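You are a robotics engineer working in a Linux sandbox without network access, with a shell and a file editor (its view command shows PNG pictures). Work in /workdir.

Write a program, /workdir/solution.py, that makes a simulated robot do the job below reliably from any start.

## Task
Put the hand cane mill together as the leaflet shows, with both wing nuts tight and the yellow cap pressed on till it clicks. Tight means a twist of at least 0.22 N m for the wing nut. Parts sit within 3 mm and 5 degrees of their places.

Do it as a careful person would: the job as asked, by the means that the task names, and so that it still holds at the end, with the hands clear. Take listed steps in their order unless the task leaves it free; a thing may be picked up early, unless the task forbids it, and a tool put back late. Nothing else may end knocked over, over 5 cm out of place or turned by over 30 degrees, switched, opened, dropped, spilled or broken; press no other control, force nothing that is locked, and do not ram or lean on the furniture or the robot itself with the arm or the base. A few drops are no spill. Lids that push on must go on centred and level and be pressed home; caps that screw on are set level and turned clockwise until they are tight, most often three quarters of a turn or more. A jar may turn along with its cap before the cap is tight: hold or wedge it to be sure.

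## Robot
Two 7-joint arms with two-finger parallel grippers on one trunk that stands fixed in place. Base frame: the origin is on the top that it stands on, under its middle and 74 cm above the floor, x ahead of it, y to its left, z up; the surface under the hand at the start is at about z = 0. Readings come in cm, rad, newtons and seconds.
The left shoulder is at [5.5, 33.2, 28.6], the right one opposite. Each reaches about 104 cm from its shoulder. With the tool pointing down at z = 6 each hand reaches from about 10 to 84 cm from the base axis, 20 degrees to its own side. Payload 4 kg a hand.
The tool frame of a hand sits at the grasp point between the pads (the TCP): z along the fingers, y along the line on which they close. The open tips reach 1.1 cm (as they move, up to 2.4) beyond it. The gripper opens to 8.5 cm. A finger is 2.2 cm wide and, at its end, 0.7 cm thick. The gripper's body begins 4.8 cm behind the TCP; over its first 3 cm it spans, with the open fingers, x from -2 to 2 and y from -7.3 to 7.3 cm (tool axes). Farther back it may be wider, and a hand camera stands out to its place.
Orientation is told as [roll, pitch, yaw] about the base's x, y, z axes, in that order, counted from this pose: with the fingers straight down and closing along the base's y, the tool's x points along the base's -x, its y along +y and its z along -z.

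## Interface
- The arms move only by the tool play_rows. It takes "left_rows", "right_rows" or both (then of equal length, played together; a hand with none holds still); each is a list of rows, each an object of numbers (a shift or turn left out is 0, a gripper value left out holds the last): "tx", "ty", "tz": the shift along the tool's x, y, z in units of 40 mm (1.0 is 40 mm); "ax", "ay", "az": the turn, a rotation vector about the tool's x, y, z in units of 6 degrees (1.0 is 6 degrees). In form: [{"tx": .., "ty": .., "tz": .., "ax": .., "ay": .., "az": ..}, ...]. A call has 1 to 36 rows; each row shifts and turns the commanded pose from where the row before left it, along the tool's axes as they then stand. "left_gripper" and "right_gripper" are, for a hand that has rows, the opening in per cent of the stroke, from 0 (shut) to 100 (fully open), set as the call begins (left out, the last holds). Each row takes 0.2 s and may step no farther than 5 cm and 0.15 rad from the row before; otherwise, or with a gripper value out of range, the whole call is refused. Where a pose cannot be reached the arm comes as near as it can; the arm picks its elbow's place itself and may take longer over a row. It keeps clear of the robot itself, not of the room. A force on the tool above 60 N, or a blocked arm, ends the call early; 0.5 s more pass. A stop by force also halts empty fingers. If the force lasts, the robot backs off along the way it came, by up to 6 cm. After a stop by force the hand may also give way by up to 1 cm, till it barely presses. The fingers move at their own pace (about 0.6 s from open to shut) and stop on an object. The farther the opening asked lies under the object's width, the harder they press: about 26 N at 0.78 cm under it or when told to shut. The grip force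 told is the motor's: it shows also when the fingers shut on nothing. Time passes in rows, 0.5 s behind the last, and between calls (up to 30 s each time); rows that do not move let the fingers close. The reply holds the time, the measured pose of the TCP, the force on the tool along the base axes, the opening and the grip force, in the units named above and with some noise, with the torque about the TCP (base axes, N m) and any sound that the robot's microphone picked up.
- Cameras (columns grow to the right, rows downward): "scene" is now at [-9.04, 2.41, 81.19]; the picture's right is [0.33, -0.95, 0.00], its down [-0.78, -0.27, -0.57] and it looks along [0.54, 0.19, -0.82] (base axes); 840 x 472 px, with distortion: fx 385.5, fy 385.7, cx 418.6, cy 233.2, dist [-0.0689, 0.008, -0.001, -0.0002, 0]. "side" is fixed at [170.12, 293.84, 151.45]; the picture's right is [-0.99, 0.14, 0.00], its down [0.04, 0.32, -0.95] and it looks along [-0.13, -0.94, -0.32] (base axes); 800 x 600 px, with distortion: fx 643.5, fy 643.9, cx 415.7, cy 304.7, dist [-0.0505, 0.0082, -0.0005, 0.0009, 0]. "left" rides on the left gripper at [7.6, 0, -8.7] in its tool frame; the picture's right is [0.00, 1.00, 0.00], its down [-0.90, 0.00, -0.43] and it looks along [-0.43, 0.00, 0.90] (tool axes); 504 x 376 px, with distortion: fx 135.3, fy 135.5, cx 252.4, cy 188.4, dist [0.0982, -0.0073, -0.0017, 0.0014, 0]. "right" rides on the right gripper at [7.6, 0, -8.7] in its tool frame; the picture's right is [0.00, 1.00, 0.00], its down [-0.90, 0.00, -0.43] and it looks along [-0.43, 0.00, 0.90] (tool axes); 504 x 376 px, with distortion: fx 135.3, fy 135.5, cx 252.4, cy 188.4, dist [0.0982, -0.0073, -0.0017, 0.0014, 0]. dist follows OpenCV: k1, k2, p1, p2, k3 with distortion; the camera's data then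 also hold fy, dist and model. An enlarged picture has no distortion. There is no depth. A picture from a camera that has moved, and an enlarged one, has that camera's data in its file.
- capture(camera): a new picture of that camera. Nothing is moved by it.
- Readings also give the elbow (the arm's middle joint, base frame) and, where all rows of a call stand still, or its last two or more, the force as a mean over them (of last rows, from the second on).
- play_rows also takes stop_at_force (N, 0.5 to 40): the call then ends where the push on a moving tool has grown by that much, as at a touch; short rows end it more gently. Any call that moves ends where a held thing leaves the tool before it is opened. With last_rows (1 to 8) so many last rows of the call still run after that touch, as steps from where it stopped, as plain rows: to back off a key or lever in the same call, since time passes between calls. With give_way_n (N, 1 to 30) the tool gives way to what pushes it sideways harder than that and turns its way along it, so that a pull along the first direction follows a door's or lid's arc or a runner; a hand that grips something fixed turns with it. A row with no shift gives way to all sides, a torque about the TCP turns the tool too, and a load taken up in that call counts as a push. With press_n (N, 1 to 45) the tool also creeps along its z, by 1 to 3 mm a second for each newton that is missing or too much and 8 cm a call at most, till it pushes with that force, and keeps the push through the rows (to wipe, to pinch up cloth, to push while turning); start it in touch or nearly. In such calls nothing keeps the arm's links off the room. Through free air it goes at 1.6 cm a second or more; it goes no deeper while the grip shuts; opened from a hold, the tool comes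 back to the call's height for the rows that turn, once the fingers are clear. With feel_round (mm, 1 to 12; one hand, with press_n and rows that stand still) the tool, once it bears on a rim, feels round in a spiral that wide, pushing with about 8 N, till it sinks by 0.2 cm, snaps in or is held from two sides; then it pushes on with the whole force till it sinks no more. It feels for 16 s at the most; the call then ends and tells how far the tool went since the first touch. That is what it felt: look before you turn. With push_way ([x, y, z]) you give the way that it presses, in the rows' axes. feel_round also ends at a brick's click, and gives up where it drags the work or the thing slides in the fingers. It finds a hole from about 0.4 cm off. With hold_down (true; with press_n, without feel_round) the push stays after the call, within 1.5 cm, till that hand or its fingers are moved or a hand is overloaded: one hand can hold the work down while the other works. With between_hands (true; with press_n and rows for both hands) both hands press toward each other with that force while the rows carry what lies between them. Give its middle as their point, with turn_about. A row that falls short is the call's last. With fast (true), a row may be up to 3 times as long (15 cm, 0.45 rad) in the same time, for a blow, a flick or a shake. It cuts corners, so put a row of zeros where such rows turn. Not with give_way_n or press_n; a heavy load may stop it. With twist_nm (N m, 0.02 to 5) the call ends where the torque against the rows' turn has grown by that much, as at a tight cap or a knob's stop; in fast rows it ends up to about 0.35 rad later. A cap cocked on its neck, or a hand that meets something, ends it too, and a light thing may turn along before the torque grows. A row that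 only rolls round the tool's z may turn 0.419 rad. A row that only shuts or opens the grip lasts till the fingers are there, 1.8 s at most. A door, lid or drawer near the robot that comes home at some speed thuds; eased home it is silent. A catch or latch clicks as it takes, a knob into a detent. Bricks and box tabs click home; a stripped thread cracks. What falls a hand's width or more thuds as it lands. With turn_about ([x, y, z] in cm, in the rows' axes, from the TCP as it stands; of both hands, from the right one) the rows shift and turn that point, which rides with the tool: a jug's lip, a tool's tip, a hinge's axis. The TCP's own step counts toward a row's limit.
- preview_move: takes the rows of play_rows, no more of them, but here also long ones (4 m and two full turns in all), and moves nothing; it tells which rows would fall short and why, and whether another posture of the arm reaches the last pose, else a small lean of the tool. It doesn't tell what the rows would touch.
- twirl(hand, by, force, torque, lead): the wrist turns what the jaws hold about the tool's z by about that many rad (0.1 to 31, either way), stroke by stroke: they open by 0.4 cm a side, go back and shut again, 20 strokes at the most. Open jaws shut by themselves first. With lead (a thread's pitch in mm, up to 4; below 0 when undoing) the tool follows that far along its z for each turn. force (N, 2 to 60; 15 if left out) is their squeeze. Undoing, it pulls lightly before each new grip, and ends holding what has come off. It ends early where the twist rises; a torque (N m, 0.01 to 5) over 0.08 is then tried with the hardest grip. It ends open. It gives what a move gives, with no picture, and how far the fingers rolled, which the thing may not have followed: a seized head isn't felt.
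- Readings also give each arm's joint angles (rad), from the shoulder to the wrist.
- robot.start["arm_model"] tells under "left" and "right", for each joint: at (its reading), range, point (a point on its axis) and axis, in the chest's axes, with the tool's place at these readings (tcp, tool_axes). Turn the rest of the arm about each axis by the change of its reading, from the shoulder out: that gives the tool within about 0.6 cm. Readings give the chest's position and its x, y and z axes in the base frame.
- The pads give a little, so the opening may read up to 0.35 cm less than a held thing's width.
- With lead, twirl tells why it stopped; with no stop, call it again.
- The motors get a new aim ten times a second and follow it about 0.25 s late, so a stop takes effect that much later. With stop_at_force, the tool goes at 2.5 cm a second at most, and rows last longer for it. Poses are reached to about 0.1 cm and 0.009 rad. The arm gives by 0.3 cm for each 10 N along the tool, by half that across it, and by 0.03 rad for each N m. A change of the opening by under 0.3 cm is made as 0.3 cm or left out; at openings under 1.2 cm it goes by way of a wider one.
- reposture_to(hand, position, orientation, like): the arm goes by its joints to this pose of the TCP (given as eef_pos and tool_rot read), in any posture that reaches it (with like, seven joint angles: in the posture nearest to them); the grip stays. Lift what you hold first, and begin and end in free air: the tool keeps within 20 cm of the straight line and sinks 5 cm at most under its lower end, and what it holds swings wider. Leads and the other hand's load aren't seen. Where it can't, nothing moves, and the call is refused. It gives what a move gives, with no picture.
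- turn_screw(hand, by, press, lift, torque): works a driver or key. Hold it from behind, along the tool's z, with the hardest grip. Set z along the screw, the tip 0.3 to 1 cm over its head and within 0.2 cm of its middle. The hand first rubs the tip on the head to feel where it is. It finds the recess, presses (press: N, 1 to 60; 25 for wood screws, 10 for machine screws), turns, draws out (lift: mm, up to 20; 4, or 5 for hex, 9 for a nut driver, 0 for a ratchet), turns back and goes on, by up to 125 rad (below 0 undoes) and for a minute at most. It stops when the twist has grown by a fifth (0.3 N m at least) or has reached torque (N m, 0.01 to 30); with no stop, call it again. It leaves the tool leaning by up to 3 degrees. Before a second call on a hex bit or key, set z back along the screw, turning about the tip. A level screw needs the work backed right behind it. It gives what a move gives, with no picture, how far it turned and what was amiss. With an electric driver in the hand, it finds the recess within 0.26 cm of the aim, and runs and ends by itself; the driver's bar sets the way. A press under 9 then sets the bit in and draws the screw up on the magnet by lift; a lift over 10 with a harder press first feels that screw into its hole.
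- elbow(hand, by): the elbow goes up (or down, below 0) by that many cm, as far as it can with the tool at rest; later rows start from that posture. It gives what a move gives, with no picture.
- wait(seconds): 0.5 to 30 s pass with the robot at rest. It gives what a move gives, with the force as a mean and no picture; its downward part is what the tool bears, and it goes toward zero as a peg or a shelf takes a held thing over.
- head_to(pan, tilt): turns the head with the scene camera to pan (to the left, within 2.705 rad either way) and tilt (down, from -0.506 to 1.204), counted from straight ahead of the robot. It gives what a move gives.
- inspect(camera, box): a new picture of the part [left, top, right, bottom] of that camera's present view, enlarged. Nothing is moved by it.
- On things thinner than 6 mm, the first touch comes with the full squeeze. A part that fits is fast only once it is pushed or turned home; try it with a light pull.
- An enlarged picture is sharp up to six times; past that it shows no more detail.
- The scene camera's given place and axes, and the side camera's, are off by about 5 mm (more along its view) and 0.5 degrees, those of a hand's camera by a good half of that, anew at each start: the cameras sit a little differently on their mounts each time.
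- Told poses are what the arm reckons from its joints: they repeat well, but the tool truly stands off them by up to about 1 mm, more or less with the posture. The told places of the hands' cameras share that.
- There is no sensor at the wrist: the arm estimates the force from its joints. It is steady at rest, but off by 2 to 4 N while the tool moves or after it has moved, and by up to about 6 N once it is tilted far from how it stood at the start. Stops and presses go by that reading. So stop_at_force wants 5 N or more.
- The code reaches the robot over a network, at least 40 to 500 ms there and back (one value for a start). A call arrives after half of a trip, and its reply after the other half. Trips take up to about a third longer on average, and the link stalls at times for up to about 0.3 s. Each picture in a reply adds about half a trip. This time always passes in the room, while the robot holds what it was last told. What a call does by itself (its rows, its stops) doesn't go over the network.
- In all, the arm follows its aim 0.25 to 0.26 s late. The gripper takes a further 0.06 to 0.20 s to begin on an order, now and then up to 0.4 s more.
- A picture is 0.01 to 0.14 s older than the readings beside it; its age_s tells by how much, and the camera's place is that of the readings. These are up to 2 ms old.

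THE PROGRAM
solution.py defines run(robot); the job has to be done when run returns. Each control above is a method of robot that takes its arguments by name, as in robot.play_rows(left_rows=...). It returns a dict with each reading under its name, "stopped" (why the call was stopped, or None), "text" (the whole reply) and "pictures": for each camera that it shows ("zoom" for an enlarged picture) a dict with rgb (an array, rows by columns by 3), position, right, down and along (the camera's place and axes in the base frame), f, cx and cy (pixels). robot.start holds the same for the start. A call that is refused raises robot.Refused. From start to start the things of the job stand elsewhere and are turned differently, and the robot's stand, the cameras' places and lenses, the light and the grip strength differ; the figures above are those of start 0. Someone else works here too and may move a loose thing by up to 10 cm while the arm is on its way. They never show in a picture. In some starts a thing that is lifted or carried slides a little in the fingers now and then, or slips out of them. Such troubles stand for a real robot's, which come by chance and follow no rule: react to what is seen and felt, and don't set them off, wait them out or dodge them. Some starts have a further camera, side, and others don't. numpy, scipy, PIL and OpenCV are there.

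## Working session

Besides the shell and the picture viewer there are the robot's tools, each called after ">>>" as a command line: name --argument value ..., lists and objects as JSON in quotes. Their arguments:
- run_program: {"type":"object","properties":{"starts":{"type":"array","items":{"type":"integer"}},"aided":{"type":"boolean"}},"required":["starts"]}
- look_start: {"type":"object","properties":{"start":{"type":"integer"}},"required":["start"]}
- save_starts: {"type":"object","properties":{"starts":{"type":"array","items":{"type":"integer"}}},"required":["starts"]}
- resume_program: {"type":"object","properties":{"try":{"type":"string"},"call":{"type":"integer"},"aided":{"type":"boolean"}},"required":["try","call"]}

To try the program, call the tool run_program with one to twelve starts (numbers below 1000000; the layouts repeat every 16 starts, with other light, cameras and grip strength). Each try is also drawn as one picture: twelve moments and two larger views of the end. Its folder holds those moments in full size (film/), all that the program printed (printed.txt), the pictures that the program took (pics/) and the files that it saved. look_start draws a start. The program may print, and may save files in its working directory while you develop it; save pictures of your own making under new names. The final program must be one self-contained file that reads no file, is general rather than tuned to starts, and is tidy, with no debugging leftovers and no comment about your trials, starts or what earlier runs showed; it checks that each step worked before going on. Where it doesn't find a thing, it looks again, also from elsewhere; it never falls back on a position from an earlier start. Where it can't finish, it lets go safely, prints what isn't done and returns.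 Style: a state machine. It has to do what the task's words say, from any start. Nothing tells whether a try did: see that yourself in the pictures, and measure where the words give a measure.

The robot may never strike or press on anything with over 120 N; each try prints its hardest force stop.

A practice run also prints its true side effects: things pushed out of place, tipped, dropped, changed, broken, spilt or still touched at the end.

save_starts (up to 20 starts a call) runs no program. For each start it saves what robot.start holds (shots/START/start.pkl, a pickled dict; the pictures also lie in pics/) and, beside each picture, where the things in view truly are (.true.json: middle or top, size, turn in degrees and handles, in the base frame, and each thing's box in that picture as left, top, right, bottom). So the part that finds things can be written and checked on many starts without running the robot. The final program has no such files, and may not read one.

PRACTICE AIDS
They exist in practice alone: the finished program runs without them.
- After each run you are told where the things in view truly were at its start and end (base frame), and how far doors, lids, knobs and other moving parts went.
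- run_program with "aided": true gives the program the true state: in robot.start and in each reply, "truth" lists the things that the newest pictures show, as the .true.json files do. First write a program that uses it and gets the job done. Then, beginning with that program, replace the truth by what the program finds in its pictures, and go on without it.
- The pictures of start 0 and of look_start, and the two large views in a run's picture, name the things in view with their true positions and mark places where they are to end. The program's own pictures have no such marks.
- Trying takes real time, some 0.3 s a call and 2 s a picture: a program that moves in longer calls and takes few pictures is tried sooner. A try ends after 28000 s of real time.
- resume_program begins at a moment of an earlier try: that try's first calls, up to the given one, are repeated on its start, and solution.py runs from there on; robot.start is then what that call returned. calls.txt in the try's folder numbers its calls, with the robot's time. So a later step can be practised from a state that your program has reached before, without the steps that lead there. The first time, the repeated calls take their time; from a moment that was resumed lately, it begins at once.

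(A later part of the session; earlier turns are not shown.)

```bash
cd /workdir; cat src/i_rig.py src/h_plan.py
```

```text
from h_plan import *  # DEV


# ----------------------------------------------------------------------------------------------
# Moving about, and looking over the table
# ----------------------------------------------------------------------------------------------
LOOKING_HEIGHT, LOOKING_WIDTH = 38.0, 4.0
BUMP = 14.0  # N, at which the hand stops on its way down
SHOWS, PLAIN = 0.45, 0.62  # the share of a thing's edges that must show for it to be there, and to leave no doubt
WORK_AREA = Shape().box((-68, 68), (-34, 36), (0, 12), False)  # about the base
TILES = [(x, y, 0) for x in (46, 23, 0, -23, -46) for y in (-11, 13)]  # in the base's frame


class Setback(Exception):
    """A step did not go as it should."""


class Rig:
    """Both arms in their world. Only one works at a time, the other waits out of its way."""

    def __init__(self, robot):
        self.link = Link(robot)
        self.arms = [Arm(self.link, "left"), Arm(self.link, "right")]
        self.world = World(self.arms)

    def travel(self, arm, goal, opening=None, load=None):
        for other in self.arms:
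            if other is not arm and not other.parked:
                self.park(other)
        arm.parked = False
        self.go(arm, goal, opening, load)

    def park(self, arm):
        self.go(arm, arm.over(1.0 if arm.sign > 0 else -0.8, 30, 46), LOOKING_WIDTH)
        arm.parked = True

    def go(self, arm, goal, opening, load=None):
        widths = [round(width, 1) for width in sorted([arm.width, arm.width if opening is None else opening])]
        for again in (False, True):
            if again or abs(arm.reading("joint angles")[2]) > 1.5:
                log(self, "twisted", None, None, arm.side, arm.reading("joint angles"), arm.pose[:3, 3])  # DEV
                arm.follow([arm.raised(arm.pose, LOOKING_HEIGHT)] * 2)
                arm.untwist()
                log(self, "untwisted", None, None, arm.reading("joint angles"), arm.pose[:3, 3])  # DEV
            way = self.world.route(arm, goal, widths, load)
            if way is None:
                raise Setback(f"the {arm.side} arm has no clear way")
            stopped = arm.follow(way, opening=opening)
            if not stopped and not arm.strays_from(way[-1]):
                arm.lift_elbow()
                stopped = arm.follow([goal] * 3, stop_at_force=BUMP)
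                if not stopped and not arm.strays_from(goal):
                    return
            if stopped:
                raise Setback(f"the {arm.side} arm was {stopped}")
            print("strayed", (inverse(way[-1]) @ arm.pose)[:3, 3], rotvec(inverse(way[-1]) @ arm.pose), arm.reading("joint angles"), arm.postures(way[-1])[0])  # DEV
        raise Setback(f"the {arm.side} arm did not get there")

    def viewpoint(self, point, slant, taken=()):
        """The arm and pose from which the point shows at that angle from the vertical, apart from the taken eyes."""
        relief, options = self.world.relief(), []
        for arm in self.arms:
            poses = np.array([arm.over(azimuth, out, LOOKING_HEIGHT) for azimuth in np.arange(-1.7, 1.75, 0.1) for out in range(24, 62, 3)])
            eyes = (poses @ MOUNT)[:, :3, 3]
            sights = unit(point - eyes)
            ahead = np.einsum("nij,ni->nj", poses[:, :3, :3], sights)
            costs = 10 * np.abs(np.arccos(-sights[:, 2]) - slant) + 0.2 * reach_costs(arm, poses, 0) + 0.3 * arm.parked
            costs += 10 * (np.abs(ahead[:, 0]) > 0.33) + 0.005 * np.linalg.norm(poses[:, :3, 3] - arm.pose[:3, 3], axis=1)
            costs += 3 * relief.crowding(poses, LOOKING_WIDTH) + sum(3.0 * (np.linalg.norm(eyes - eye, axis=1) < 14) for eye in taken)
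            options += [(cost, arm, pose) for cost, pose in zip(costs, poses) if np.isfinite(cost)]
        options.sort(key=lambda option: option[0])
        bodies = [*self.world.robot, *(thing.body for thing in self.world.things if np.linalg.norm((thing.middle - point)[:2]) > 2)]
        for _, arm, pose in options[:60]:
            if not any(shape.hides(*apply(inverse(place), [apply(pose, MOUNT[:3, 3])]), apply(inverse(place), [point]))[0] for shape, place in bodies):
                return arm, pose
        return options[0][1:]

    def look_from(self, arm, pose, points):
        self.travel(arm, pose, LOOKING_WIDTH)
        if arm.mount_support < 0.75:
            arm.calibrate()
        return arm.look(points)

    def find_base(self):
        """Looks for the mill's base with the head, in several ways if need be."""
        for pan in (None, 0.0, 0.7, -0.7):
            if pan is not None:
                self.link.call("head_to", pan=pan, tilt=1.0)
            data = self.link.call("capture", camera="scene")["pictures"]["scene"]
            view = View(data, camera_pose(data))
            red, green, blue = np.moveaxis(view.smooth + 4, 2, 0)
            fill = cv2.GaussianBlur(((green > 1.25 * red) & (green > 1.05 * blue)).astype(np.float32), (0, 0), 18)
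            place = shift(*view.on_level(np.unravel_index(fill.argmax(), fill.shape)[::-1], 2.5)[:2])
            poses = [fit([view], BASE.shape, pose, FLAT * 1.5, (5, 3, 2))
                     for _, pose in search(view, BASE.shape, [place @ pose for pose in BASE.turns(0, PI / 36)], 9, keep=6)]
            support, pose = max(((edge_support([view], BASE.shape, pose), pose) for pose in poses), key=lambda result: result[0])
            log(self, "base", None, None, support)  # DEV
            if support > 0.3:
                self.world.base = Thing(BASE, pose)
                return view
        raise Setback("the mill's base is not to be seen")

    def find_leaflet(self, wide, views):
        """The leaflet stands behind the base on the spout's side and faces the work."""
        base = self.world.base.pose
        poses = [base @ shift(38, 25) @ turn(z=PI / 2 + angle) for angle in np.radians(np.arange(-40, 41, 3))]
        poses = [fit(wide + views, LEAFLET.shape, pose, FLAT * 1.5, (10, 6, 3))
                 for view in wide for _, pose in search(view, LEAFLET.shape, poses, 18, keep=4)]
        self.world.leaflet = Thing(LEAFLET, max(poses, key=lambda pose: edge_support(wide + views, LEAFLET.shape, pose)))
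        for arm in self.arms:
            arm.fence = apply(self.world.leaflet.pose, LEAFLET_TOP)

    def scan(self, points):
        """Pictures of the table round the points from above, in an order that spares ways."""
        stops = [(*self.viewpoint(point, 0.0), point) for point in points]
        stops.sort(key=lambda stop: (stop[0].parked, -stop[0].sign, -stop[0].sign * stop[0].postures(stop[1])[0][0]))
        return [self.look_from(arm, pose, point + ring(19, 0, 8)) for arm, pose, point in stops]

    def survey(self):
        """Finds the base, the leaflet, the rack and as many of the parts as show from above."""
        world = self.world
        for arm in self.arms:
            self.park(arm)
        wide = [self.find_base()]
        tiles = apply(world.base.pose, TILES)
        views = self.scan(tiles[:4])
        wide.append(min(self.arms, key=lambda arm: arm.parked).look())
        views += self.scan(tiles[4:])
        world.base.pose = fit(views, *world.base.body, FLAT * 1.5, (14, 8, 4, 3))
        self.find_leaflet(wide, views)
        self.recognise(views, world.missing())
        log(self, "survey", None, None, len(views), len(world.loose), [kind.name for kind in world.missing()], [round(a.mount_support, 2) for a in self.arms])  # DEV

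    def seek(self, points, slants):
        """Looks for the missing parts round each of the points, from each of the angles to the vertical."""
        for slant, point in itertools.product(slants, points):
            if not self.world.missing():
                break
            point = point * (1, 1, 0)
            self.recognise([self.look_from(*self.viewpoint(point, slant), point + ring(17, 0, 8))], self.world.missing())
            log(self, "seek", None, None, slant, point, [kind.name for kind in self.world.missing()])  # DEV

    def looks_at(self, things, point):
        """Pictures of the things from several sides, each taken when it is asked for."""
        eyes = []
        for slant in (0.45, 0.6, 0.2):
            view = self.look_from(*self.viewpoint(point, slant, eyes), around(np.vstack([thing.corners for thing in things]), 2.5))
            eyes.append(view.eye)
            yield view

    def review(self, things, point):
        """Forgets those of the things round the point that no longer show where they were. Tells whether there were any."""
        unseen, absent = list(things), []
        for view in self.looks_at(things, point) if things else ():
            for thing in list(unseen):
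                screens = self.world.bodies(thing)
                hits = edge_hits([view], thing.kind.shape, closest_fit(view, thing, [thing.pose], 0.5, screens, 1).pose, screens)
                log(self, "review", view, [thing.body], thing.kind.name, len(hits), float(hits.mean()) if len(hits) else 0)  # DEV
                if len(hits) > 20:
                    unseen.remove(thing) if hits.mean() > SHOWS else absent.append(thing)
            if not unseen:
                break
        gone = [thing for thing in unseen if thing in absent]
        for thing in gone:
            self.world.forget(thing)
        return bool(gone)

    def recognise(self, views, wanted):
        """Notes the wanted things that the views show, after a second look at the doubtful ones from the side."""
        world = self.world
        known = world.things
        screens = [*world.robot, world.leaflet.body, *(thing.body for thing in world.seated.values())]
        kinds, pool = list(dict.fromkeys(wanted)), []
        for view in views:
            view.screens += screens
            prepare(view, (WORK_AREA, world.base.pose))
        for view in views:
            pool += candidates(view, views, kinds, known + pool)
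        for thing in choose(views, pool, wanted, known):
            others = rivals(thing, pool)
            if thing.score < SURE or any(differ(thing, other) for other in others):
                size = max(5.0, thing.kind.radius + 2)
                view = self.look_from(*self.viewpoint(thing.middle, 0.6), around(thing.middle, size))
                view.screens += screens
                views.append(prepare(view, (WORK_AREA, world.base.pose)))
                near = [refit(views, other) for other in pool if overlap(thing, other)]
                apart = [other for other in pool if other not in near]
                pool += candidates(view, views, [kind for kind in kinds if kind.colour == thing.kind.colour], known + apart)
        for thing in choose(views, pool, wanted, known):
            if thing.kind is RACK:
                world.rack = thing
            else:
                world.loose.append(thing)
            if thing.kind in ROLLERS:
                thing.longness = longness(showing(views, thing), thing)
        world.sort_rollers()
        snapshot((world.things, views, pool), f"{self.link.n:03d}_views.pkl")  # DEV
from g_world import *  # DEV


# ----------------------------------------------------------------------------------------------
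# Choosing the arm and the hold, and where a part has to be set down to be taken anew
# ----------------------------------------------------------------------------------------------
REGRIP = 4.0  # the cost of setting a part down on the way
SHAKY = ((LONG, 0), (SHORT, 0), (NUT, 2))  # rests in which nothing is set down on the table
STRADDLE = 2.4  # the opening that the ways are checked with at least, since the fingers may close round a stud
NUDGES = np.vstack([ring(length, 0, 12) for length in (3.0, 5.5, 9.0)])


class Leg:
    """One carry or drag. grasp: the tool's pose in the thing's frame. end: the thing's pose at the end,
    and rest its way of lying there, or None at its seat."""

    def __init__(self, arm, hold, grasp, end, rest, dragged=False):
        self.arm, self.hold, self.grasp, self.end, self.rest, self.dragged = arm, hold, grasp, end, rest, dragged


def reach_costs(arm, poses, rise):
    """How hard it is for the arm to come down to each pose from so much higher."""
    margin = np.minimum(arm.postures(poses)[1], arm.postures(shift(z=rise) @ poses)[1])
    return np.where(margin > 0, 2.5 * np.maximum(0, 1 - margin / 0.4) ** 2, np.inf)


def tool_costs(world, relief, tools, hold, rise=7.0, upright=0.5):
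    """For each arm, the cost of the hold at each of the tool's poses. upright weighs the tool's lean."""
    costs = np.full((len(world.arms), *tools.shape[:-2]), np.inf)
    usable = (np.abs(tools[..., 2, 1]) < hold.roll) & (tools[..., 2, 2] < -math.cos(hold.lean))
    costs[:, usable] = [reach_costs(arm, tools[usable], rise) for arm in world.arms]
    usable &= np.isfinite(costs).any(0)
    if usable.any():
        tools = tools[usable]
        lean = np.arccos(np.clip(-tools[:, 2, 2], -1, 1))
        failed = sum(np.abs((tools - tool) * (3, 3, 3, 1)).max((1, 2)) < 1.0 for tool in world.shunned)
        costs[:, usable] += hold.cost + relief.crowding(tools, max(hold.width, STRADDLE), hold.opening) + upright * lean ** 2 + 3.0 * failed
    return costs


def hold_costs(world, relief, kind, poses, sweep=(0.0,), **options):
    """The cost of each hold on the thing at each pose, by pose, arm, hold and turn that leaves it alike.
    The hand has to be able to turn it there through the angles of sweep."""
    placed = np.array([(np.array(poses) @ turn(z=angle))[:, None] @ kind.alike for angle in sweep])
    costs = np.array([tool_costs(world, relief, placed @ hold.pose, hold, **options).max(1) for hold in kind.holds])
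    return costs.transpose(2, 1, 0, 3)


def stands(world, relief, thing, nudges=()):
    """The (pose, rest) pairs in which the thing can be set down: at a free spot, nudged, or in the rack."""
    kind = thing.kind
    rests = [rest for rest in range(len(kind.rests)) if (kind, rest) not in SHAKY]
    stops = [(shift(*nudge) @ thing.pose, thing.rest) for nudge in nudges if thing.rest or thing.rest == 0 and kind not in ROLLERS]
    stops += [(shift(*spot) @ pose, rest) for spot in relief.free_spots(world.top) for rest in rests for pose in kind.turns(rest, PI / 4)]
    clear = relief.gaps([pose for pose, _ in stops], kind.cloud)[2] > -0.1 if stops else []
    stops = [(pose, rest) for (pose, rest), free in zip(stops, clear) if free and world.on_top(apply(pose, kind.cloud[::10]))]
    if kind in ROLLERS and world.rack:
        others = [other.middle for other in world.loose if other is not thing]
        holes = [world.rack.pose @ shift(x=x, z=RACK_TOP - STUB) for x in RACK_HOLES]
        stops += [(hole, 0) for hole in holes if all(np.linalg.norm((other - hole[:3, 3])[:2]) > 6 for other in others)]
    return stops


def pinches(thing):
    """Holds that do for moving the thing as it lies. The less squarely and fully the pads meet it, the worse they are."""
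    cloud, found = apply(thing.pose, thing.kind.fine_cloud), []
    lengthwise = heading(np.linalg.eigh(np.cov(cloud[:, :2].T))[1][:, 1])
    for yaw in lengthwise + np.arange(12) * PI / 12:
        local = apply(turn(z=-yaw), cloud)
        for x in np.arange(local[:, 0].min() + 0.5, local[:, 0].max() - 0.4, 0.3 + 0.06 * thing.kind.radius):
            wide = local[np.abs(local[:, 0] - x) < 1.2]
            band = wide[(np.abs(wide[:, 0] - x) < 0.85) & (wide[:, 2] > 0.33)]
            if len(band) < 10:
                continue
            low, high = wide[:, 1].min(), wide[:, 1].max()
            one, other = band[band[:, 1] < band[:, 1].min() + 0.08], band[band[:, 1] > band[:, 1].max() - 0.08]
            skew = np.linalg.norm(np.maximum(0, np.maximum(one.min(0) - other.max(0), other.min(0) - one.max(0)))[::2]) / (high - low)
            cost = 4 * skew + 3 * (high - low - np.ptp(band[:, 1])) + 0.05 * abs(x - local[:, 0].mean())
            if high - low < 6.5 and cost < 2.5:
                point = x, (low + high) / 2, max(0.11, min(one[:, 2].max(), other[:, 2].max()) - 1.0)
                for hold in holds(math.ceil((high - low) * 5) / 5, point, ANY_TILT[:6], (0, 180), cost=cost):
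                    found.append(Hold(inverse(thing.pose) @ turn(z=yaw) @ hold.pose, hold.width, hold.cost, roll=0.35, fits=False))
    itself = Relief([thing.body])
    return [hold for hold in found if itself.gaps([thing.pose @ hold.pose], np.vstack(hand_points(hold.opening + 0.6)))[0, 0] > 0.1]


def plan_pinch(world, now, then, thing, stops, remaining):
    """The cost and leg of the best way to one of the stops with a pinch: a drag, or a carry if the thing hangs
    in balance. From each stop the rest of the way costs remaining. now, then: the reliefs at both ends."""
    ends = np.array([pose for pose, _ in stops])
    ways = np.linspace(thing.pose, ends, 7, axis=1)
    drags = np.flatnonzero((np.abs(ends - thing.pose)[:, :3, :3].max((1, 2)) < 1e-6) & (np.linalg.norm(ends - thing.pose, axis=(1, 2)) < 10))
    buried = [(now.clearances(ways[end], thing.kind.cloud)[0] < -0.1).sum(1) for end in drags]
    drags = [end for end, counts in zip(drags, buried) if counts.max() <= counts[0]]
    found = sorted(((tool_costs(world, now, thing.pose[None] @ hold.pose, hold), hold) for hold in pinches(thing)), key=lambda pinch: pinch[0].min())
    weight, best = apply(thing.pose, thing.kind.cloud.mean(0)), (np.inf, None)
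    for taking, hold in found[:150]:
        tool, costs = thing.pose @ hold.pose, np.full((2, len(world.arms), len(stops)), np.inf)
        if taking.min() + remaining.min() >= best[0]:
            break
        if np.linalg.norm((apply(tool, (0, 0, 1.2)) - weight)[:2]) < 2.2:
            costs[0] = 1.0 + 2 * hold.cost + taking + tool_costs(world, then, ends @ hold.pose, hold)
        if drags:
            across = np.abs(unit((ends[drags] - thing.pose)[:, :3, 3]) @ np.cross(UP, tool[:3, 1]))
            costs[1][:, drags] = tool_costs(world, now, ways[drags] @ hold.pose, hold).max(2) + across
        costs += remaining
        dragged, arm, end = np.unravel_index(costs.argmin(), costs.shape)
        if costs.min() < best[0]:
            best = costs.min(), Leg(world.arms[arm], hold, hold.pose, *stops[end], bool(dragged))
    return best


def plan(world, thing, seat, coming=()):
    """The cost of bringing the thing to the seat, and the first leg. With coming, the bodies that
    are to be fitted before it, that leg only makes it ready."""
    kind, now, then = thing.kind, world.relief(thing), Relief([*world.bodies(thing), *coming])
    taking = hold_costs(world, now, kind, [thing.pose])[0]
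    ends = [(pose, None) for pose in seat.poses(world)]
    leaving = hold_costs(world, then, kind, [pose for pose, _ in ends], seat.sweep, rise=seat.rise, upright=seat.upright)
    leaving[:, :, [not hold.fits for hold in kind.holds]] = np.inf
    totals = taking.min(2) + leaving.min(3) + (np.inf if coming else 0)
    if totals.min() > REGRIP and (stops := stands(world, then, thing, NUDGES)):
        standing = hold_costs(world, then, kind, [pose for pose, _ in stops])
        onward = leaving.min((0, 3))
        for _ in range(3):
            remaining = REGRIP + (standing.min(3) + onward).min((1, 2))
            onward = np.minimum(onward, (standing.min(3) + remaining[:, None, None]).min(0))
        ends, leaving = ends + stops, np.concatenate([leaving, standing + remaining[:, None, None, None]])
        totals = np.concatenate([totals, taking.min(2) + leaving[-len(stops):].min(3)])
        if taking.min() > REGRIP or np.isinf(totals.min()):
            cost, leg = plan_pinch(world, now, then, thing, stops, remaining)
            if cost < totals.min():
                return cost, leg
    end, arm, hold = np.unravel_index(totals.argmin(), totals.shape)
    taken, left = kind.alike[taking[arm, hold].argmin()], kind.alike[leaving[end, arm, hold].argmin()]
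    pose, rest = ends[end]
    return totals.min(), Leg(world.arms[arm], kind.holds[hold], taken @ kind.holds[hold].pose, pose @ left @ inverse(taken), rest)


def plan_aside(world, carry):
    """The best leg that sets the held thing down again, or None."""
    thing, leg = carry.thing, carry.leg
    kind, relief = thing.kind, world.relief(thing)
    stops = stands(world, relief, thing)
    if leg.dragged or not stops:
        return None
    ends = np.array([pose for pose, _ in stops])[:, None] @ kind.alike
    costs = tool_costs(world, relief, ends @ leg.grasp, leg.hold)[world.arms.index(leg.arm)]
    stop, left = np.unravel_index(costs.argmin(), costs.shape)
    return Leg(leg.arm, leg.hold, leg.grasp, ends[stop, left], stops[stop][1]) if np.isfinite(costs.min()) else None


def hemmed_in(world, thing, coming):
    """Whether the thing will be hard to take once the coming bodies stand on the mill, and was not before."""
    fixed = [*world.robot, *(other.body for other in world.things if other not in world.loose)]
    now, then = (hold_costs(world, Relief(bodies), thing.kind, [thing.pose]).min() for bodies in (fixed, [*fixed, *coming]))
    return then >= now + 2.0
```

```bash
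cd /workdir; cat src/d_arm.py
```

```text
from c_shapes import *  # DEV


# ----------------------------------------------------------------------------------------------
# The arms
# ----------------------------------------------------------------------------------------------
DOWN = np.diag([-1.0, 1.0, -1.0, 1.0])  # the tool's pose when its angles read zero
HALF_TURN = np.diag([-1.0, -1.0, 1.0, 1.0])
UPPER_ARM, FOREARM, WRIST_TO_TCP = 42.08, 31.43, 30.95
STROKE = 8.5
MAST_BERTH = 12.0  # how far the links keep from the axis of the mast that bears the head
SHOULDER_BERTH = 11.5  # how far the hand's bulges keep from the axis of the other arm's shoulder
LINK_BERTH, ELBOW_SWING = 6.5, 12.0  # the upper arm's girth, and how far the arm may put its elbow aside
BULGES = np.array([(7.6, 0, -10.5, 1), (0, 3.5, -7, 1), (0, -3.5, -7, 1), (0, 0, -25, 1)]).T  # in the tool frame
PACE, TURN_PACE = 4.8, 0.145  # the longest row
MOUNT = shift(7.62, 0, -8.65) @ turn(y=-0.4445) @ turn(z=PI / 2)  # a hand's camera in its tool frame
# Postures are (azimuth, shoulder, elbow, forearm roll, wrist, hand roll), with the elbow up.
LOWEST = np.array([-2.7, -0.9, 0.35, -2.5, 0.3, -2.85])
HIGHEST = np.array([2.7, 1.75, 2.52, 2.5, 2.0, 2.85])


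def lens_pixels(lens, pose, points):
    """Where points show in the whole picture of a camera with this lens data and pose."""
    local = apply(inverse(pose), points)
    flat = np.clip(local[:, :2] / np.maximum(local[:, 2:], 1e-3), -2, 2)
    square = (flat ** 2).sum(1, keepdims=True)
    bend = lens.get("dist", (0, 0))
    return flat * (1 + bend[0] * square + bend[1] * square ** 2) * lens["f"] + (lens["cx"], lens["cy"])


def box_around(lens, pose, points):
    """The part of a camera's picture that holds the points, shaped like the whole picture."""
    size = np.array(lens["rgb"].shape[1::-1], float)
    pixels = lens_pixels(lens, pose, points)
    low, high = pixels.min(0), pixels.max(0)
    half = size / 2 * np.clip(((high - low) / size).max(), 1 / 6, 0.99)
    middle = np.clip((low + high) / 2, half, size - 1 - half)
    return [int(round(value)) for value in (*(middle - half), *(middle + half))]


class Link:
    """The robot, with its newest readings and the sounds that it has heard."""

    def __init__(self, robot):
        self.robot = robot
        self.readings = dict(robot.start)
        self.sounds = []

    def call(self, control, **arguments):
        reply = getattr(self.robot, control)(**arguments)
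        self.readings.update(reply)
        self.sounds += [line for line in reply["text"].splitlines() if line.startswith("heard")]
        return reply


class Arm:
    """One arm with its gripper and its camera."""

    def __init__(self, link, side):
        self.link, self.side = link, side
        self.sign = 1 if side == "left" else -1
        start = link.robot.start
        joints = np.array(start["arm_model"][side]["point"])
        self.shoulder = start["chest position"] + np.array([*joints[0, :2], joints[1, 2]]) @ np.array(start["chest axes"])
        self.lens = start["pictures"][side]
        self.mount, self.mount_support = MOUNT, 0.0
        self.parked = False
        self.fence = None  # the ends of a high edge that the upper arm has to keep off

    def reading(self, name):
        return np.array(self.link.readings[f"{self.side}_{name}"], float)

    @property
    def pose(self):
        pose = shift(*self.reading("eef_pos"))
        pose[:3, :3] = Rotation.from_euler("xyz", self.reading("tool_rot")).as_matrix()
        return pose @ DOWN

    @property
    def width(self):
        return float(self.reading("grip_width"))

    def postures(self, poses):
        """The postures for a stack of tool poses, and by how much they stay within their limits."""
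        wrist = poses[..., :3, 3] - WRIST_TO_TCP * poses[..., :3, 2] - self.shoulder
        azimuth, out = np.arctan2(wrist[..., 1], wrist[..., 0]), np.hypot(wrist[..., 0], wrist[..., 1])
        fold = ((wrist ** 2).sum(-1) - UPPER_ARM ** 2 - FOREARM ** 2) / (2 * UPPER_ARM * FOREARM)
        elbow = np.arccos(np.clip(fold, -1, 1))
        lean = np.arctan2(out, wrist[..., 2]) - np.arctan2(FOREARM * np.sin(elbow), UPPER_ARM + FOREARM * np.cos(elbow))
        c, s, dip_c, dip_s = np.cos(azimuth), np.sin(azimuth), np.cos(lean + elbow), np.sin(lean + elbow)
        forearm = np.stack([np.stack([c * dip_c, s * dip_c, -dip_s], -1), np.stack([-s, c, 0 * c], -1),
                            np.stack([c * dip_s, s * dip_s, dip_c], -1)], -2)
        hand = forearm @ (poses @ HALF_TURN)[..., :3, :3]
        postures = np.stack([azimuth, lean, elbow, np.arctan2(hand[..., 1, 2], hand[..., 0, 2]),
                             np.arccos(np.clip(hand[..., 2, 2], -1, 1)), np.arctan2(hand[..., 2, 1], -hand[..., 2, 0])], -1)
        nearest = np.clip(-self.shoulder[0] * c - self.shoulder[1] * s, 0, out)
        off_mast = np.hypot(self.shoulder[0] + nearest * c, self.shoulder[1] + nearest * s) - MAST_BERTH
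        bulges = poses[..., :2, :] @ BULGES - (self.shoulder[:2] * (1, -1))[:, None]
        off_shoulder = np.linalg.norm(bulges, axis=-2).min(-1) - SHOULDER_BERTH
        within = np.minimum(postures - LOWEST, HIGHEST - postures).min(-1)
        return postures, np.minimum.reduce([within, off_mast / 20, off_shoulder / 8, self.off_fence(azimuth, lean) / 8])

    def off_fence(self, azimuth, lean):
        """The room between the upper arm and the fence, if the elbow swings out as far as it may."""
        if self.fence is None:
            return np.full_like(lean, np.inf)
        start, along = self.fence[0] - self.shoulder, self.fence[1] - self.fence[0]
        shares = np.array([0.25, 0.5, 0.8])
        elbow = UPPER_ARM * np.stack([np.sin(lean) * np.cos(azimuth), np.sin(lean) * np.sin(azimuth), np.cos(lean)], -1)
        points = elbow[..., None, :] * shares[:, None] - start
        apart = points - np.clip(points @ along / (along @ along), 0, 1)[..., None] * along
        return (np.linalg.norm(apart, axis=-1) - ELBOW_SWING * shares).min(-1) - LINK_BERTH

    def pose_in(self, posture):
        azimuth, lean, elbow, forearm_roll, wrist, hand_roll = posture
        pose = shift(*self.shoulder) @ turn(z=azimuth) @ turn(y=lean) @ shift(z=UPPER_ARM) @ turn(y=elbow) @ shift(z=FOREARM)
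        return pose @ turn(z=forearm_roll) @ turn(y=wrist) @ turn(z=hand_roll) @ shift(z=WRIST_TO_TCP) @ HALF_TURN

    def over(self, azimuth, out, z):
        """The pose that points down at that place about the shoulder, with the camera on the far side."""
        return shift(*self.shoulder[:2], z) @ turn(z=azimuth) @ shift(x=out) @ turn(z=PI) @ DOWN

    def raised(self, pose, level):
        """The pose lifted straight up to that level, or as far as the arm reaches."""
        poses = np.array([shift(z=rise) @ pose for rise in np.linspace(0, max(0.0, level - pose[2, 3]), 13)])
        margins = self.postures(poses)[1]
        return poses[max(0, np.argmin([*(margins > min(0.08, margins[0] - 0.03)), False]) - 1)]

    def swing(self, start, goal, hump):
        """Poses a row apart on the joints' own way from start to goal, with the arm leant back by hump on the way."""
        first, last = self.postures(np.array([start, goal]))[0]
        roll = self.sign * self.reading("joint angles")[6]
        first[5] = roll + wrap(first[5] - roll)
        lean_back = hump * np.array([0, -1, 0, 0, 1, 0])
        count = 4
        while True:
            poses = [self.pose_in(first + (last - first) * t + lean_back * math.sin(PI * t)) for t in np.linspace(0, 1, count + 1)]
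            steps = [inverse(one) @ other for one, other in zip(poses, poses[1:])]
            longest = max(max(np.linalg.norm(step[:3, 3]) / PACE, np.linalg.norm(rotvec(step)) / TURN_PACE) for step in steps)
            if longest < 1:
                return [start, *poses[1:-1], goal]
            count = math.ceil(count * longest + 0.3)

    def rows_through(self, poses, pace):
        """The rows that lead from the present pose through the poses, none longer than pace."""
        rows, here = [], self.pose
        for pose in poses:
            way, twist = pose[:3, 3] - here[:3, 3], rotvec(inverse(here) @ pose)
            count = max(1, math.ceil(max(np.linalg.norm(way) / pace, np.linalg.norm(twist) / min(TURN_PACE, pace / 12))))
            for _ in range(count):
                step = here[:3, :3].T @ way / count
                values = [*step / 4.0, *np.degrees(twist / count) / 6.0]
                rows.append({name: round(float(value), 6) for name, value in zip(("tx", "ty", "tz", "ax", "ay", "az"), values)})
                here = here @ shift(*step) @ turn(*twist / count)
        return rows

    def follow(self, poses, pace=PACE, opening=None, **options):
        """Plays the rows through the poses. Gives the reason why they were stopped, if they were."""
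        rows = self.rows_through(poses, pace)
        if opening is not None:
            options[f"{self.side}_gripper"] = float(np.clip(opening / STROKE * 100, 0, 100))
        stopped = None
        while rows and not stopped:
            stopped = self.link.call("play_rows", **{f"{self.side}_rows": rows[:36]}, **options)["stopped"]
            rows = rows[36:]
        return stopped

    def grip(self, opening):
        self.follow([self.pose], opening=opening)

    def press(self, poses, **options):
        """Follows the poses with options that make the tool push straight down."""
        return self.follow(poses, push_way=(-self.pose[2, :3]).round(4).tolist(), **options)

    def circle(self, angles, point, sink=0.0, **options):
        """Turns the hand about the vertical through the point to each of the angles in turn, sinking on the way."""
        start, way = self.pose, [0.0]
        for angle in angles:
            way += list(np.linspace(way[-1], angle, math.ceil(abs(angle - way[-1]) / (0.98 * TURN_PACE)) + 1)[1:])
        poses = [moved(start, (0, 0, -depth, 0, 0, angle), shift(*point)) for angle, depth in zip(way, np.linspace(0, sink, len(way)))]
        return (self.press if "press_n" in options else self.follow)(poses[1:], **options)

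    def lift_elbow(self):
        """Brings the elbow back up, where it has sunk to one side on the way."""
        lean = self.postures(self.pose)[0][1]
        sunk = self.shoulder[2] + UPPER_ARM * math.cos(lean) - self.reading("elbow")[2]
        if sunk > 4.0:
            self.link.call("elbow", hand=self.side, by=round(float(sunk), 1))
            say(self.link.n, "elbow", round(sunk, 1), self.reading("elbow"), self.reading("joint angles"))  # DEV

    def untwist(self):
        """Brings the joints into the posture that the ways are planned for."""
        azimuth, lean, elbow, forearm_roll, wrist, hand_roll = self.postures(self.pose)[0].tolist()
        like = [-self.sign * azimuth, lean, 0.0, elbow, self.sign * forearm_roll, wrist, self.sign * hand_roll]
        self.link.call("reposture_to", hand=self.side, position=self.reading("eef_pos").tolist(),
                       orientation=self.reading("tool_rot").tolist(), like=like)

    def strays_from(self, pose):
        off = inverse(pose) @ self.pose
        return np.linalg.norm(off[:3, 3]) > 1.0 or np.linalg.norm(rotvec(off)) > 0.05

    def look(self, points=None):
        """A picture from the hand's camera: the whole of it, or an enlarged part that holds the points."""
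        if points is None:
            data = self.link.call("capture", camera=self.side)["pictures"][self.side]
        else:
            data = self.link.call("inspect", camera=self.side, box=box_around(self.lens, self.pose @ MOUNT, points))["pictures"]["zoom"]
        return View(data, self.pose @ self.mount, [(finger_shape(round(self.width, 1)), self.pose), (palm_shape(), self.pose)])

    def calibrate(self):
        """Finds how the camera truly sits from where the half-open fingers show."""
        fingers = finger_shape(round(self.width, 2))
        view = self.look(apply(self.pose, [(x, y * (self.width / 2 + 1.8), z) for x, z in ((-1.6, 3), (1.6, -2)) for y in (-1, 1)]))
        view.screens, view.pose = [], MOUNT
        depths = [shift(*MOUNT[:3, 2] * depth) for depth in np.linspace(-1.0, 1.0, 9)]
        fits = [fit([view], fingers, pose, np.array([0.3] * 3 + [0.004] * 3), (10, 6, 4, 3))
                for _, pose in search(view, fingers, depths, 0.8, MOUNT[:3, :2].T, keep=3)]
        support, pose = max(((edge_support([view], fingers, pose), pose) for pose in fits), key=lambda result: result[0])
        if support > max(0.5, self.mount_support):
            self.mount, self.mount_support = inverse(pose) @ MOUNT, support
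```

```bash
cd /workdir; ls runs | tail -12; grep -n "" runs/045_start33/log.txt | awk -F: '$2>=380 && $2<=470' | cut -c1-200 | head -5; grep -nE "^3[89][0-9]|^4[0-4][0-9]" runs/045_start33/log.txt | cut -c1-190 | head -60
```

```text
043_start31
043_start32
043_start35
044_start24
045_start20
045_start29
045_start30
045_start33
045_start34
045_start37
045_start38
045_start39
198:381 sight 0.85 [-.08 -.03 -.00 .00 .00 .15]
199:382 down [.04 .03 .00 -.43 .14 .03]
200:385 check 0.82 [.00 -.06 .02 .19 -.68 -.02] 1.68 -0.50
201:388 check 0.84 [.00 -.00 -.00 -.18 .74 -.05] 1.68 0.20
202:388 aim 0.75 [.08 -.03 -.03 -.00 -.00 .11]
198:381 sight 0.85 [-.08 -.03 -.00 .00 .00 .15]
199:382 down [.04 .03 .00 -.43 .14 .03]
200:385 check 0.82 [.00 -.06 .02 .19 -.68 -.02] 1.68 -0.50
201:388 check 0.84 [.00 -.00 -.00 -.18 .74 -.05] 1.68 0.20
202:388 aim 0.75 [.08 -.03 -.03 -.00 -.00 .11]
203:392 line 3 [-.03 .04 .01 -.23 -.60 .18]
204:393 lower True 1.36
205:394 feel it sank and bears again, or is held from two  [.06 -.00 .83 1.0 .25 .99]
206:395 check 0.49 [.57 .02 .31 -.40 -21.6 -2.8] 1.65 0.60
207:396 level [.00 .00 .00 -14.9 14.9 -.08] [.00 .04 .17 .23 .03 .14]
208:397 lower True 0.73
209:403 stroke None 3.15 1.00 1.55 [-.47 -.42 .12] [-10.1 -4.6 1.9]
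211:413 pull stopped in row 3 (left hand): the force on the tool changed by as much as was asked; the c [.00 .00 .00 .00 .00 .20] [1.0 .30 .80]
212:414 * 1032.7 stopped in row 12 (left hand): the held thing left the tool; the commanded pose is now the measured one
213:419 stroke None 3.15 1.00 1.55 [-.58 -.61 .11] [-4.0 -8.1 .30]
215:424 pull stopped in row 3 (left hand): the force on the tool changed by as much as was asked; the c [.00 .00 .00 .00 .00 .00] [1.2 .10 .70]
216:425 * 1067.0 stopped in row 15 (left hand): the held thing left the tool; the commanded pose is now the measured one
218:430 pull stopped in row 4 (left hand): the force on the tool changed by as much as was asked; the c [.00 .00 .00 .00 .00 .00] [.30 -.80 1.2]
220:436 pull stopped in row 4 (left hand): the force on the tool changed by as much as was asked; the c [.01 .01 .02 .07 -.07 -.00] [.10 -1.0 -.40]
222:442 pull stopped in row 4 (left hand): the force on the tool changed by as much as was asked; the c [.00 .00 .00 .00 .00 .00] [1.6 -1.1 1.0]
224:448 pull stopped in row 3 (left hand): the force on the tool changed by as much as was asked; the c [.03 .01 .00 -.14 .14 -.00] [2.5 -.60 1.1]
```

```bash
cd /workdir; cat dev/hooks.py dev/x1.py dev/res.sh dev/sum.py; grep -n "def nut_shape" -A14 src/c_shapes.py; grep -n "^[A-Z_, ]* = " src/c_shapes.py
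```

```text
import pickle,io,sys,time
np.set_printoptions(precision=2,suppress=True,linewidth=200)
def _names():
    g=globals(); return {id(v):k for k,v in g.items() if isinstance(v,(type,Kind,Shape)) or type(v).__name__=='function'}|{id(h):('H',k,i) for k,v in g.items() if isinstance(v,Kind) for i,h in enumerate(v.holds)}|{id(v.shape):('S',k) for k,v in g.items() if isinstance(v,Kind)}|{id(h):('E',i) for i,h in enumerate(g.get('SEATS',()))}
def snapshot(obj,path,robot=None):
    N=_names()
    class P(pickle.Pickler):
        def persistent_id(s,o):
            if robot is not None and o is robot: return 'ROBOT'
            if type(o).__name__=='View': return ('V',cv2.imencode('.png',o.rgb)[1],o.focal,o.middle,o.pose,o.screens)
            return N.get(id(o))
    P(open(path,'wb')).dump(obj)
def restore(path,robot=None):
    g=globals()
    class U(pickle.Unpickler):
        def persistent_load(s,k):
            if k=='ROBOT': return robot
            if isinstance(k,str): return g[k]
            if k[0]=='V': return View(dict(rgb=k[1] if k[1].ndim==3 else cv2.imdecode(k[1],1),f=k[2],cx=k[3][0],cy=k[3][1]),k[4],k[5])
            if k[0]=='E': return g['SEATS'][k[1]]
            return g[k[1]].holds[k[2]] if k[0]=='H' else g[k[1]].shape
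    return U(open(path,'rb')).load()
_call=Link.call
def _counted(self,control,**kw):
    self.n=getattr(self,'n',0)+1
    r=_call(self,control,**kw)
    for l in r['text'].splitlines():
        if l.startswith('heard') or (l.startswith('stopped') and 'as much as was asked' not in l and 'torque grew' not in l and 'it sank' not in l): say(self.n,'*',r['clock'],l[:170])
    return r
Link.call=_counted
def delta(a,b): return np.r_[(b[:3,3]-a[:3,3]),rotvec(b@inverse(a))*100].round(2)
Arm.fence=None
NOISE=0.0
def fmt(x):
    if isinstance(x,np.ndarray): return '['+' '.join(f'{v:.2f}'.replace('0.','.',1) if abs(v)<1 else f'{v:.1f}' for v in x)+']'
    return f'{x:.2f}' if isinstance(x,float) else str(x)
_out=[]
def say(*a):
    with open('log.txt','a') as f: f.write(' '.join(map(str,a))+'\n')
_print=print
def print(*a,**k):
    say('!',*a)
    if not str(a[0]).startswith(('Setb','stray')): _print(*[str(x)[:110] for x in a],**k)
def log(rig,what,view,items,*values):
    say(rig.link.n,what,*map(fmt,values))
    if view is None: return
    im=cv2.resize(view.rgb,None,fx=1.5,fy=1.5,interpolation=cv2.INTER_CUBIC).copy()
    for shape,pose in items:
        _,px,_=view.trace(shape,pose,5.0,[o for o in items if o[0] is not shape])
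        for u,v in (px+0.5)*1.5-0.5: cv2.circle(im,(int(round(u)),int(round(v))),1,(255,0,255),-1)
    cv2.imwrite(f'{rig.link.n:03d}_{what}.jpg',im[...,::-1])
    snapshot((view,items),f'{rig.link.n:03d}_{what}.pkl')
def save_job(job):
    s,job.setback=job.setback,None
    snapshot(job,f'job{job.rig.link.n:03d}.pkl',job.rig.link.robot); job.setback=s
def resume(path,robot):
    job=restore('/workdir/runs/'+path,robot); job.rig.link.readings.update(robot.start); return job
def guarded(f,robot):
    import traceback
    try: f(robot)
    except Exception as e: say(traceback.format_exc()); _print('CRASH',repr(e)[:200])
_run=run
def run(robot): guarded(_run,robot)
Link.n=0
#!/bin/bash
# dev/res.sh try call : build a solution that resumes the job snapshot
echo "JOB='$1/job$(printf %03d $2).pkl'" > /tmp/job.py; python3 /workdir/dev/build.py dev/hooks.py dev/x1.py /tmp/job.py dev/r.py
# sum.py run-number(s): one paragraph for each try: setbacks, retries and odd sits
import sys,glob,re
for n in sys.argv[1:]:
  for d in sorted(glob.glob(f'/workdir/runs/{n}*'),key=lambda d:int(d.split('start')[-1])):
    L=open(d+'/log.txt').read().splitlines(); out=[]; seat=None; last=''; clock=''
    for l in L:
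        w=l.split()
        if not w: continue
        if w[0].isdigit(): last=w[0]
        add=lambda t: out.append(f'[{last} s{seat}] '+t)
        if len(w)>1 and w[1]=='CHOOSE': seat=w[2]; clock=w[-1]
        elif w[0]=='!' and w[1]!='strayed': add(' '.join(w[1:]).replace('Setback: ','').replace('the ','')[:60])
        elif len(w)>1 and w[1]=='feel': add('feel>'+re.search(r'\[(.*)\]',l).group(1).split()[2])
        elif len(w)>1 and w[1]=='twisted': add('twisted')
        elif len(w)>3 and w[1]=='*' and not('snap' in l and seat=='17'): add(' '.join(w[3:])[:50])
        elif len(w)>2 and w[1]=='sits':
            v=[float(x) for x in re.search(r'\[(.*)\]',l).group(1).split()]
            if float(w[2])<0.5 or (max(map(abs,v[:3]))>0.3 and seat not in('11','12')): add('sits '+' '.join(w[2:6]))
        elif 'Error' in l: out.append(l[:100])
    print(d.split('/')[-1],f'calls {last} t{clock}:','; '.join(out)[:1300])
60:def nut_shape():
61-    shape = Shape().lathe([(0.88, 0), (0.8, 1.24)])
62-    wing = ((0.84, 0.3), (1.7, 0.54), (2.06, 1.83), (1.81, 2.5), (1.15, 2.45), (0.7, 1.35))
63-    for side in (-1, 1):
64-        shape.hull([(side * x, y, z) for x, z in wing for y in (-0.2, 0.2)])
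65-    return shape.outline(ring(0.43, 0), -UP).outline(ring(0.43, 1.24), UP)
66-
67-
68-def gear_shape():
69-    shape = Shape().lathe([(2.54, 0), (2.54, 1.2)], 30, False).lathe([(1.3, 1.21), (1.3, 2.3), (1.2, GEAR_HEIGHT)])
70-    tooth = ((2.54, -0.068), (2.92, -0.031), (2.92, 0.031), (2.54, 0.068))
71-    teeth = np.array([(radius * math.cos(angle + off), radius * math.sin(angle + off), 0)
72-                      for angle in (np.arange(30) + 0.5) * PI / 15 for radius, off in tooth])
73-    shape.outline(teeth + 1.2 * UP, UP).outline(teeth, -UP)
74-    return shape.outline(ring(0.6, GEAR_HEIGHT, 6), UP).outline(ring(0.6, 0, 6), -UP)
7:PITCH = 5.5  # from one roller to the next
8:POST = 12.5  # from the middle roller to a post
9:BOSS_TOP, POST_TOP, STUD_TOP = 4.6, 14.2, 17.0
10:POCKET = (-2.75, -4.5)
11:POCKET_FLOOR = 3.2
12:NECK, FLANGE = 1.3, 1.2  # the heights of a bush's two steps
13:STUB, SHORT_HEX, LONG_HEX = 2.0, 15.4, 17.8  # where a roller's body begins and its hexagon ends
14:PLATE_THICKNESS = 1.4
15:RACK_TOP, RACK_HOLES = 2.7, (-8.5, 0.0, 8.5)
16:GEAR_HEIGHT, HUB_HEIGHT = 2.4, 2.15
17:LEAFLET_TOP = ((15, 21, 26.5), (15, -21, 26.5))
```

```bash
cd /workdir; sed -n 208,260p runs/045_start33/log.txt | cut -c1-170; ls runs/045_start33/ | grep -E "^(39|40|41|42|43|44|45|46|47)" | tr '\n' ' '; cat src/b_vision.py | sed -n 95,212p
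```

```text
397 lower True 0.73
403 stroke None 3.15 1.00 1.55 [-.47 -.42 .12] [-10.1 -4.6 1.9]
! Setback: the wing nut is not on its stud
413 pull stopped in row 3 (left hand): the force on the tool changed by as much as was asked; the c [.00 .00 .00 .00 .00 .20] [1.0 .30 .80]
414 * 1032.7 stopped in row 12 (left hand): the held thing left the tool; the commanded pose is now the measured one
419 stroke None 3.15 1.00 1.55 [-.58 -.61 .11] [-4.0 -8.1 .30]
! Setback: the wing nut is not on its stud
424 pull stopped in row 3 (left hand): the force on the tool changed by as much as was asked; the c [.00 .00 .00 .00 .00 .00] [1.2 .10 .70]
425 * 1067.0 stopped in row 15 (left hand): the held thing left the tool; the commanded pose is now the measured one
! Setback: the wing nut is not on its stud
430 pull stopped in row 4 (left hand): the force on the tool changed by as much as was asked; the c [.00 .00 .00 .00 .00 .00] [.30 -.80 1.2]
! Setback: the wing nut is not on its stud
436 pull stopped in row 4 (left hand): the force on the tool changed by as much as was asked; the c [.01 .01 .02 .07 -.07 -.00] [.10 -1.0 -.40]
! Setback: the wing nut is not on its stud
442 pull stopped in row 4 (left hand): the force on the tool changed by as much as was asked; the c [.00 .00 .00 .00 .00 .00] [1.6 -1.1 1.0]
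! Setback: the wing nut is not on its stud
448 pull stopped in row 3 (left hand): the force on the tool changed by as much as was asked; the c [.03 .01 .00 -.14 .14 -.00] [2.5 -.60 1.1]
! Setback: the wing nut is not on its stud
454 pull stopped in row 3 (left hand): the force on the tool changed by as much as was asked; the c [.00 .00 .00 .00 .00 .00] [1.1 -.10 .10]
! Setback: the wing nut is not on its stud
460 pull stopped in row 4 (left hand): the force on the tool changed by as much as was asked; the c [.00 .00 .00 .00 .00 .00] [1.8 -1.3 -.50]
! Setback: the wing nut is not on its stud
466 pull stopped in row 4 (left hand): the force on the tool changed by as much as was asked; the c [.00 .00 .00 .00 .00 .00] [1.3 -1.1 1.0]
472 stroke None 3.16 1.00 0.53 [-.57 -.56 .26] [-9.2 -10.2 5.9]
! Setback: the wing nut is not on its stud
477 pull stopped in row 4 (left hand): the force on the tool changed by as much as was asked; the c [.00 .00 .00 .00 .00 .00] [1.9 -.70 .30]
483 stroke stopped in row 8 (left hand): the torque grew by the amount  0.94 0.65 0.88 [-.03 .27 .32] [.90 -.60 1.1]
487 stroke stopped in row 4 (left hand): the torque grew by the amount  0.40 0.71 2.05 [.26 -.29 .08] [2.2 -.30 -.30]
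490 sits 0.40 [-.34 -.22 -.08 -3.3 1.7 48.7]
493 sits 0.90 [-.36 -.42 .24 -1.0 .10 59.7]
493 CHOOSE 12 wing nut 13.42 ('wing nut', '[87.4 33.4 .73]', 'left', False, 40, 1, 1) 1252.40
496 sight 0.67 [.16 .03 .00 .00 .00 1.5]
497 down [.02 -.00 -.05 -.09 .13 -.52]
500 check 0.82 [-.08 -.01 .11 .37 -.98 .89] 4.20 -0.20
502 elbow 4.2 [12.72 -3.3  48.8 ] [ 1.4   1.06  0.34  1.23  0.37  1.19 -2.18]
504 check 0.86 [.02 .00 -.02 -.31 .19 .05] 4.20 0.00
505 line 1 [-.01 .02 -.07 -.10 -.27 -.55]
506 lower False -0.07
509 sight 0.74 [.03 .00 .00 -.00 .00 -1.1]
509 CHOOSE 12 wing nut 7.38 ('wing nut', '[39.9 -10.0 .73]', 'left', False, 47, 1, 0) 1291.20
512 sight 0.75 [-.05 -.04 .00 -.00 .00 .68]
513 down [.00 -.05 .01 -.02 .50 -.57]
516 check 0.82 [.04 .02 -.09 -.95 -1.3 -.40] 4.20 -0.30
518 elbow 9.8 [41.9 24.9 49. ] [ 0.24  1.07 -0.25  1.31 -0.84  1.41  2.35]
520 check 0.82 [-.01 .01 .01 1.2 -.12 .49] 4.20 1.30
522 line 2 [.02 .04 -.01 -.22 -.64 .72]
523 lower False 0.03
526 sight 0.81 [.01 .01 .00 .00 -.00 -.20]
526 CHOOSE 12 wing nut 0.60 ('wing nut', '[39.8 -10.0 1.3]', 'left', False, 0, 0, None) 1339.90
529 sight 0.85 [-.06 -.04 -.00 -.00 .00 1.8]
530 down [.07 -.00 -.08 .35 .08 -.20]
533 check 0.77 [.03 .02 .02 .11 -.62 1.7] 1.68 -1.60
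535 elbow 4.7 [20.11 22.69 66.92] [ 0.67  0.42  0.53  1.67 -0.23  1.11 -1.39]
395_check.jpg 395_check.pkl 
    def edges_across(self, pixels, normals, reach):
        """Where the colour changes along each normal: offsets in pixels, and how clearly (0 to 1).
        The slow changes of shadows and edges that run another way don't count."""
        steps = np.arange(-reach - 5, reach + 6)
        line = pixels[:, None] + steps[None, :, None] * normals[:, None]
        tangents = normals[:, None, ::-1] * (1, -1)
        left, middle, right = (self.sample(line + k * tangents) for k in (-2, 0, 2))
        colour = (left + middle + right) / 3
        change = np.linalg.norm(colour[:, 2:] - colour[:, :-2], axis=2) / 2
        before, at, after = change[:, 3:-5], change[:, 4:-4], change[:, 5:-3]
        peaks = (at >= before) & (at > after)
        offsets = steps[5:-5] + np.where(peaks, (after - before) / np.maximum(4 * at - 2 * before - 2 * after, 1e-6), 0)
        stray = 0.4 * np.minimum(change[:, :-8], change[:, 8:]) + 0.12 * np.linalg.norm(right - left, axis=2)[:, 5:-5]
        contrast = np.maximum(at - stray, 0) / (1.2 + 0.012 * colour[:, 5:-5].mean(2))
        return offsets, peaks * contrast ** 2 / (1 + contrast ** 2) * (1 + 0.15 * np.log1p(contrast))


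def settle(slopes, offsets, strengths, reach, stiffness, so_far):
    """The small change of parameters that draws the edge points onto the picture's edges.
    Neighbouring points err alike, so all together count as no more than 80."""
    change = np.zeros(slopes.shape[1])
    for spread in np.geomspace(reach / 2, max(0.7, reach / 6), 10):
        pull = strengths * np.exp(-0.5 * ((offsets - (slopes @ change)[:, None]) / spread) ** 2)
        total = pull.sum(1)
        weights = total / (total + 0.15) * min(1, 80 / len(total)) / spread ** 2
        aims = (pull * offsets).sum(1) / (total + 1e-9)
        normal = slopes.T @ (slopes * weights[:, None]) + np.diag(stiffness)
        change = np.linalg.solve(normal, slopes.T @ (weights * aims) - stiffness * so_far)
    return change


def moved(pose, change, frame):
    """The pose after a small shift and turn along the axes of frame, about its origin."""
    return frame @ shift(*change[:3]) @ turn(*change[3:]) @ inverse(frame) @ pose


def edge_slopes(view, points, pixels, normals, frame):
    """How far each edge point moves along its normal for each of the six changes in frame."""
    axes = frame[:3, :3].T
    motions = [*axes, *(np.cross(axis, points - frame[:3, 3]) for axis in axes)]
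    return np.column_stack([((view.pixels(points + 1e-4 * motion) - pixels) * normals).sum(1) for motion in motions]) * 1e4


def edge_hits(views, shape, pose, screens=()):
    """For each visible edge point of the shape, how well it lies on an edge of the picture (0 to 1)."""
    hits = [np.zeros(0)]
    for view in views:
        _, pixels, normals = view.trace(shape, pose, 3.0, screens)
        if len(pixels):
            offsets, strengths = view.edges_across(pixels, normals, 2)
            hits.append(np.minimum(1, strengths * np.exp(-0.5 * (offsets / 1.1) ** 2)).max(1))
    return np.concatenate(hits)


def edge_support(views, shape, pose, screens=()):
    """The share of the shape's visible edges that the pictures show. A few points count for less."""
    hits = edge_hits(views, shape, pose, screens)
    return float(hits.sum() / (len(hits) + 6))


def fit(views, shape, pose, doubt, reaches=(8, 4, 3), frame=None, screens=()):
    """Draws the shape onto the pictures' edges. doubt: how far off the pose may be, along and
    about the axes of frame (upright axes at the shape's origin if left out)."""
    frame = shift(*pose[:3, 3]) if frame is None else frame
    stiffness = 1 / np.maximum(doubt, 1e-6) ** 2
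    total = np.zeros(6)
    for reach in reaches:
        slopes, offsets, strengths = [], [], []
        for view in views:
            points, pixels, normals = view.trace(shape, pose, 3.0, screens)
            if len(points):
                slopes.append(edge_slopes(view, points, pixels, normals, frame))
                offset, strength = view.edges_across(pixels, normals, reach)
                offsets.append(offset)
                strengths.append(strength)
        if sum(map(len, slopes)) < 12:
            break
        change = settle(np.vstack(slopes), np.vstack(offsets), np.vstack(strengths), reach, stiffness, total)
        total += change
        pose = moved(pose, change, frame)
    return pose


def best_fit(view, shape, poses, doubt, frame, screens=(), trust=0.03):
    """The (support, pose) of the best of the fits that begin at the poses. The first is trusted a little more."""
    fits = [fit([view], shape, pose, doubt, (12, 8, 5, 3), frame, screens) for pose in poses]
    supports = np.array([edge_support([view], shape, pose, screens) for pose in fits])
    best = (supports + trust * (np.arange(len(fits)) == 0)).argmax()
    return supports[best], fits[best]


def search(view, shape, poses, span, axes=((1, 0, 0), (0, 1, 0)), keep=1, apart=0.0, screens=()):
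    """Tries the poses, each shifted by up to span along two axes; gives the best (score, pose) pairs
    that are turned by about so many rad apart."""
    axes = np.array(axes, float)
    scale = view.scale(poses[0][:3, 3])
    step = max(2.0 / scale, span / 9)
    line = np.arange(-round(span / step), round(span / step) + 1) * step
    grid = np.stack(np.meshgrid(line, line), -1).reshape(-1, 2)
    field = view.edge_field(step * scale / 2)
    spacing = max(3.0, shape.girth * scale / 45)
    results = []
    for pose in poses:
        points, pixels, normals = view.trace(shape, pose, spacing, screens)
        if len(points) < 12:
            continue
        motion = np.stack([view.pixels(points + axis) - view.pixels(points - axis) for axis in axes]) / 2
        tried = view.sample(pixels + np.tensordot(grid, motion, 1), field)
        doubled = np.c_[normals[:, 0] ** 2 - normals[:, 1] ** 2, 2 * normals[:, 0] * normals[:, 1]]
        scores = np.maximum((tried * doubled).sum(2), 0).sum(1) / (len(points) + 8)
        best = scores.argmax()
        results.append((float(scores[best]), shift(*grid[best] @ axes) @ pose))
    kept = []
    for score, pose in sorted(results, key=lambda result: -result[0]):
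        if len(kept) < keep and all(np.abs(pose - other)[:3, :3].max() >= apart for _, other in kept):
            kept.append((score, pose))
    return kept
```

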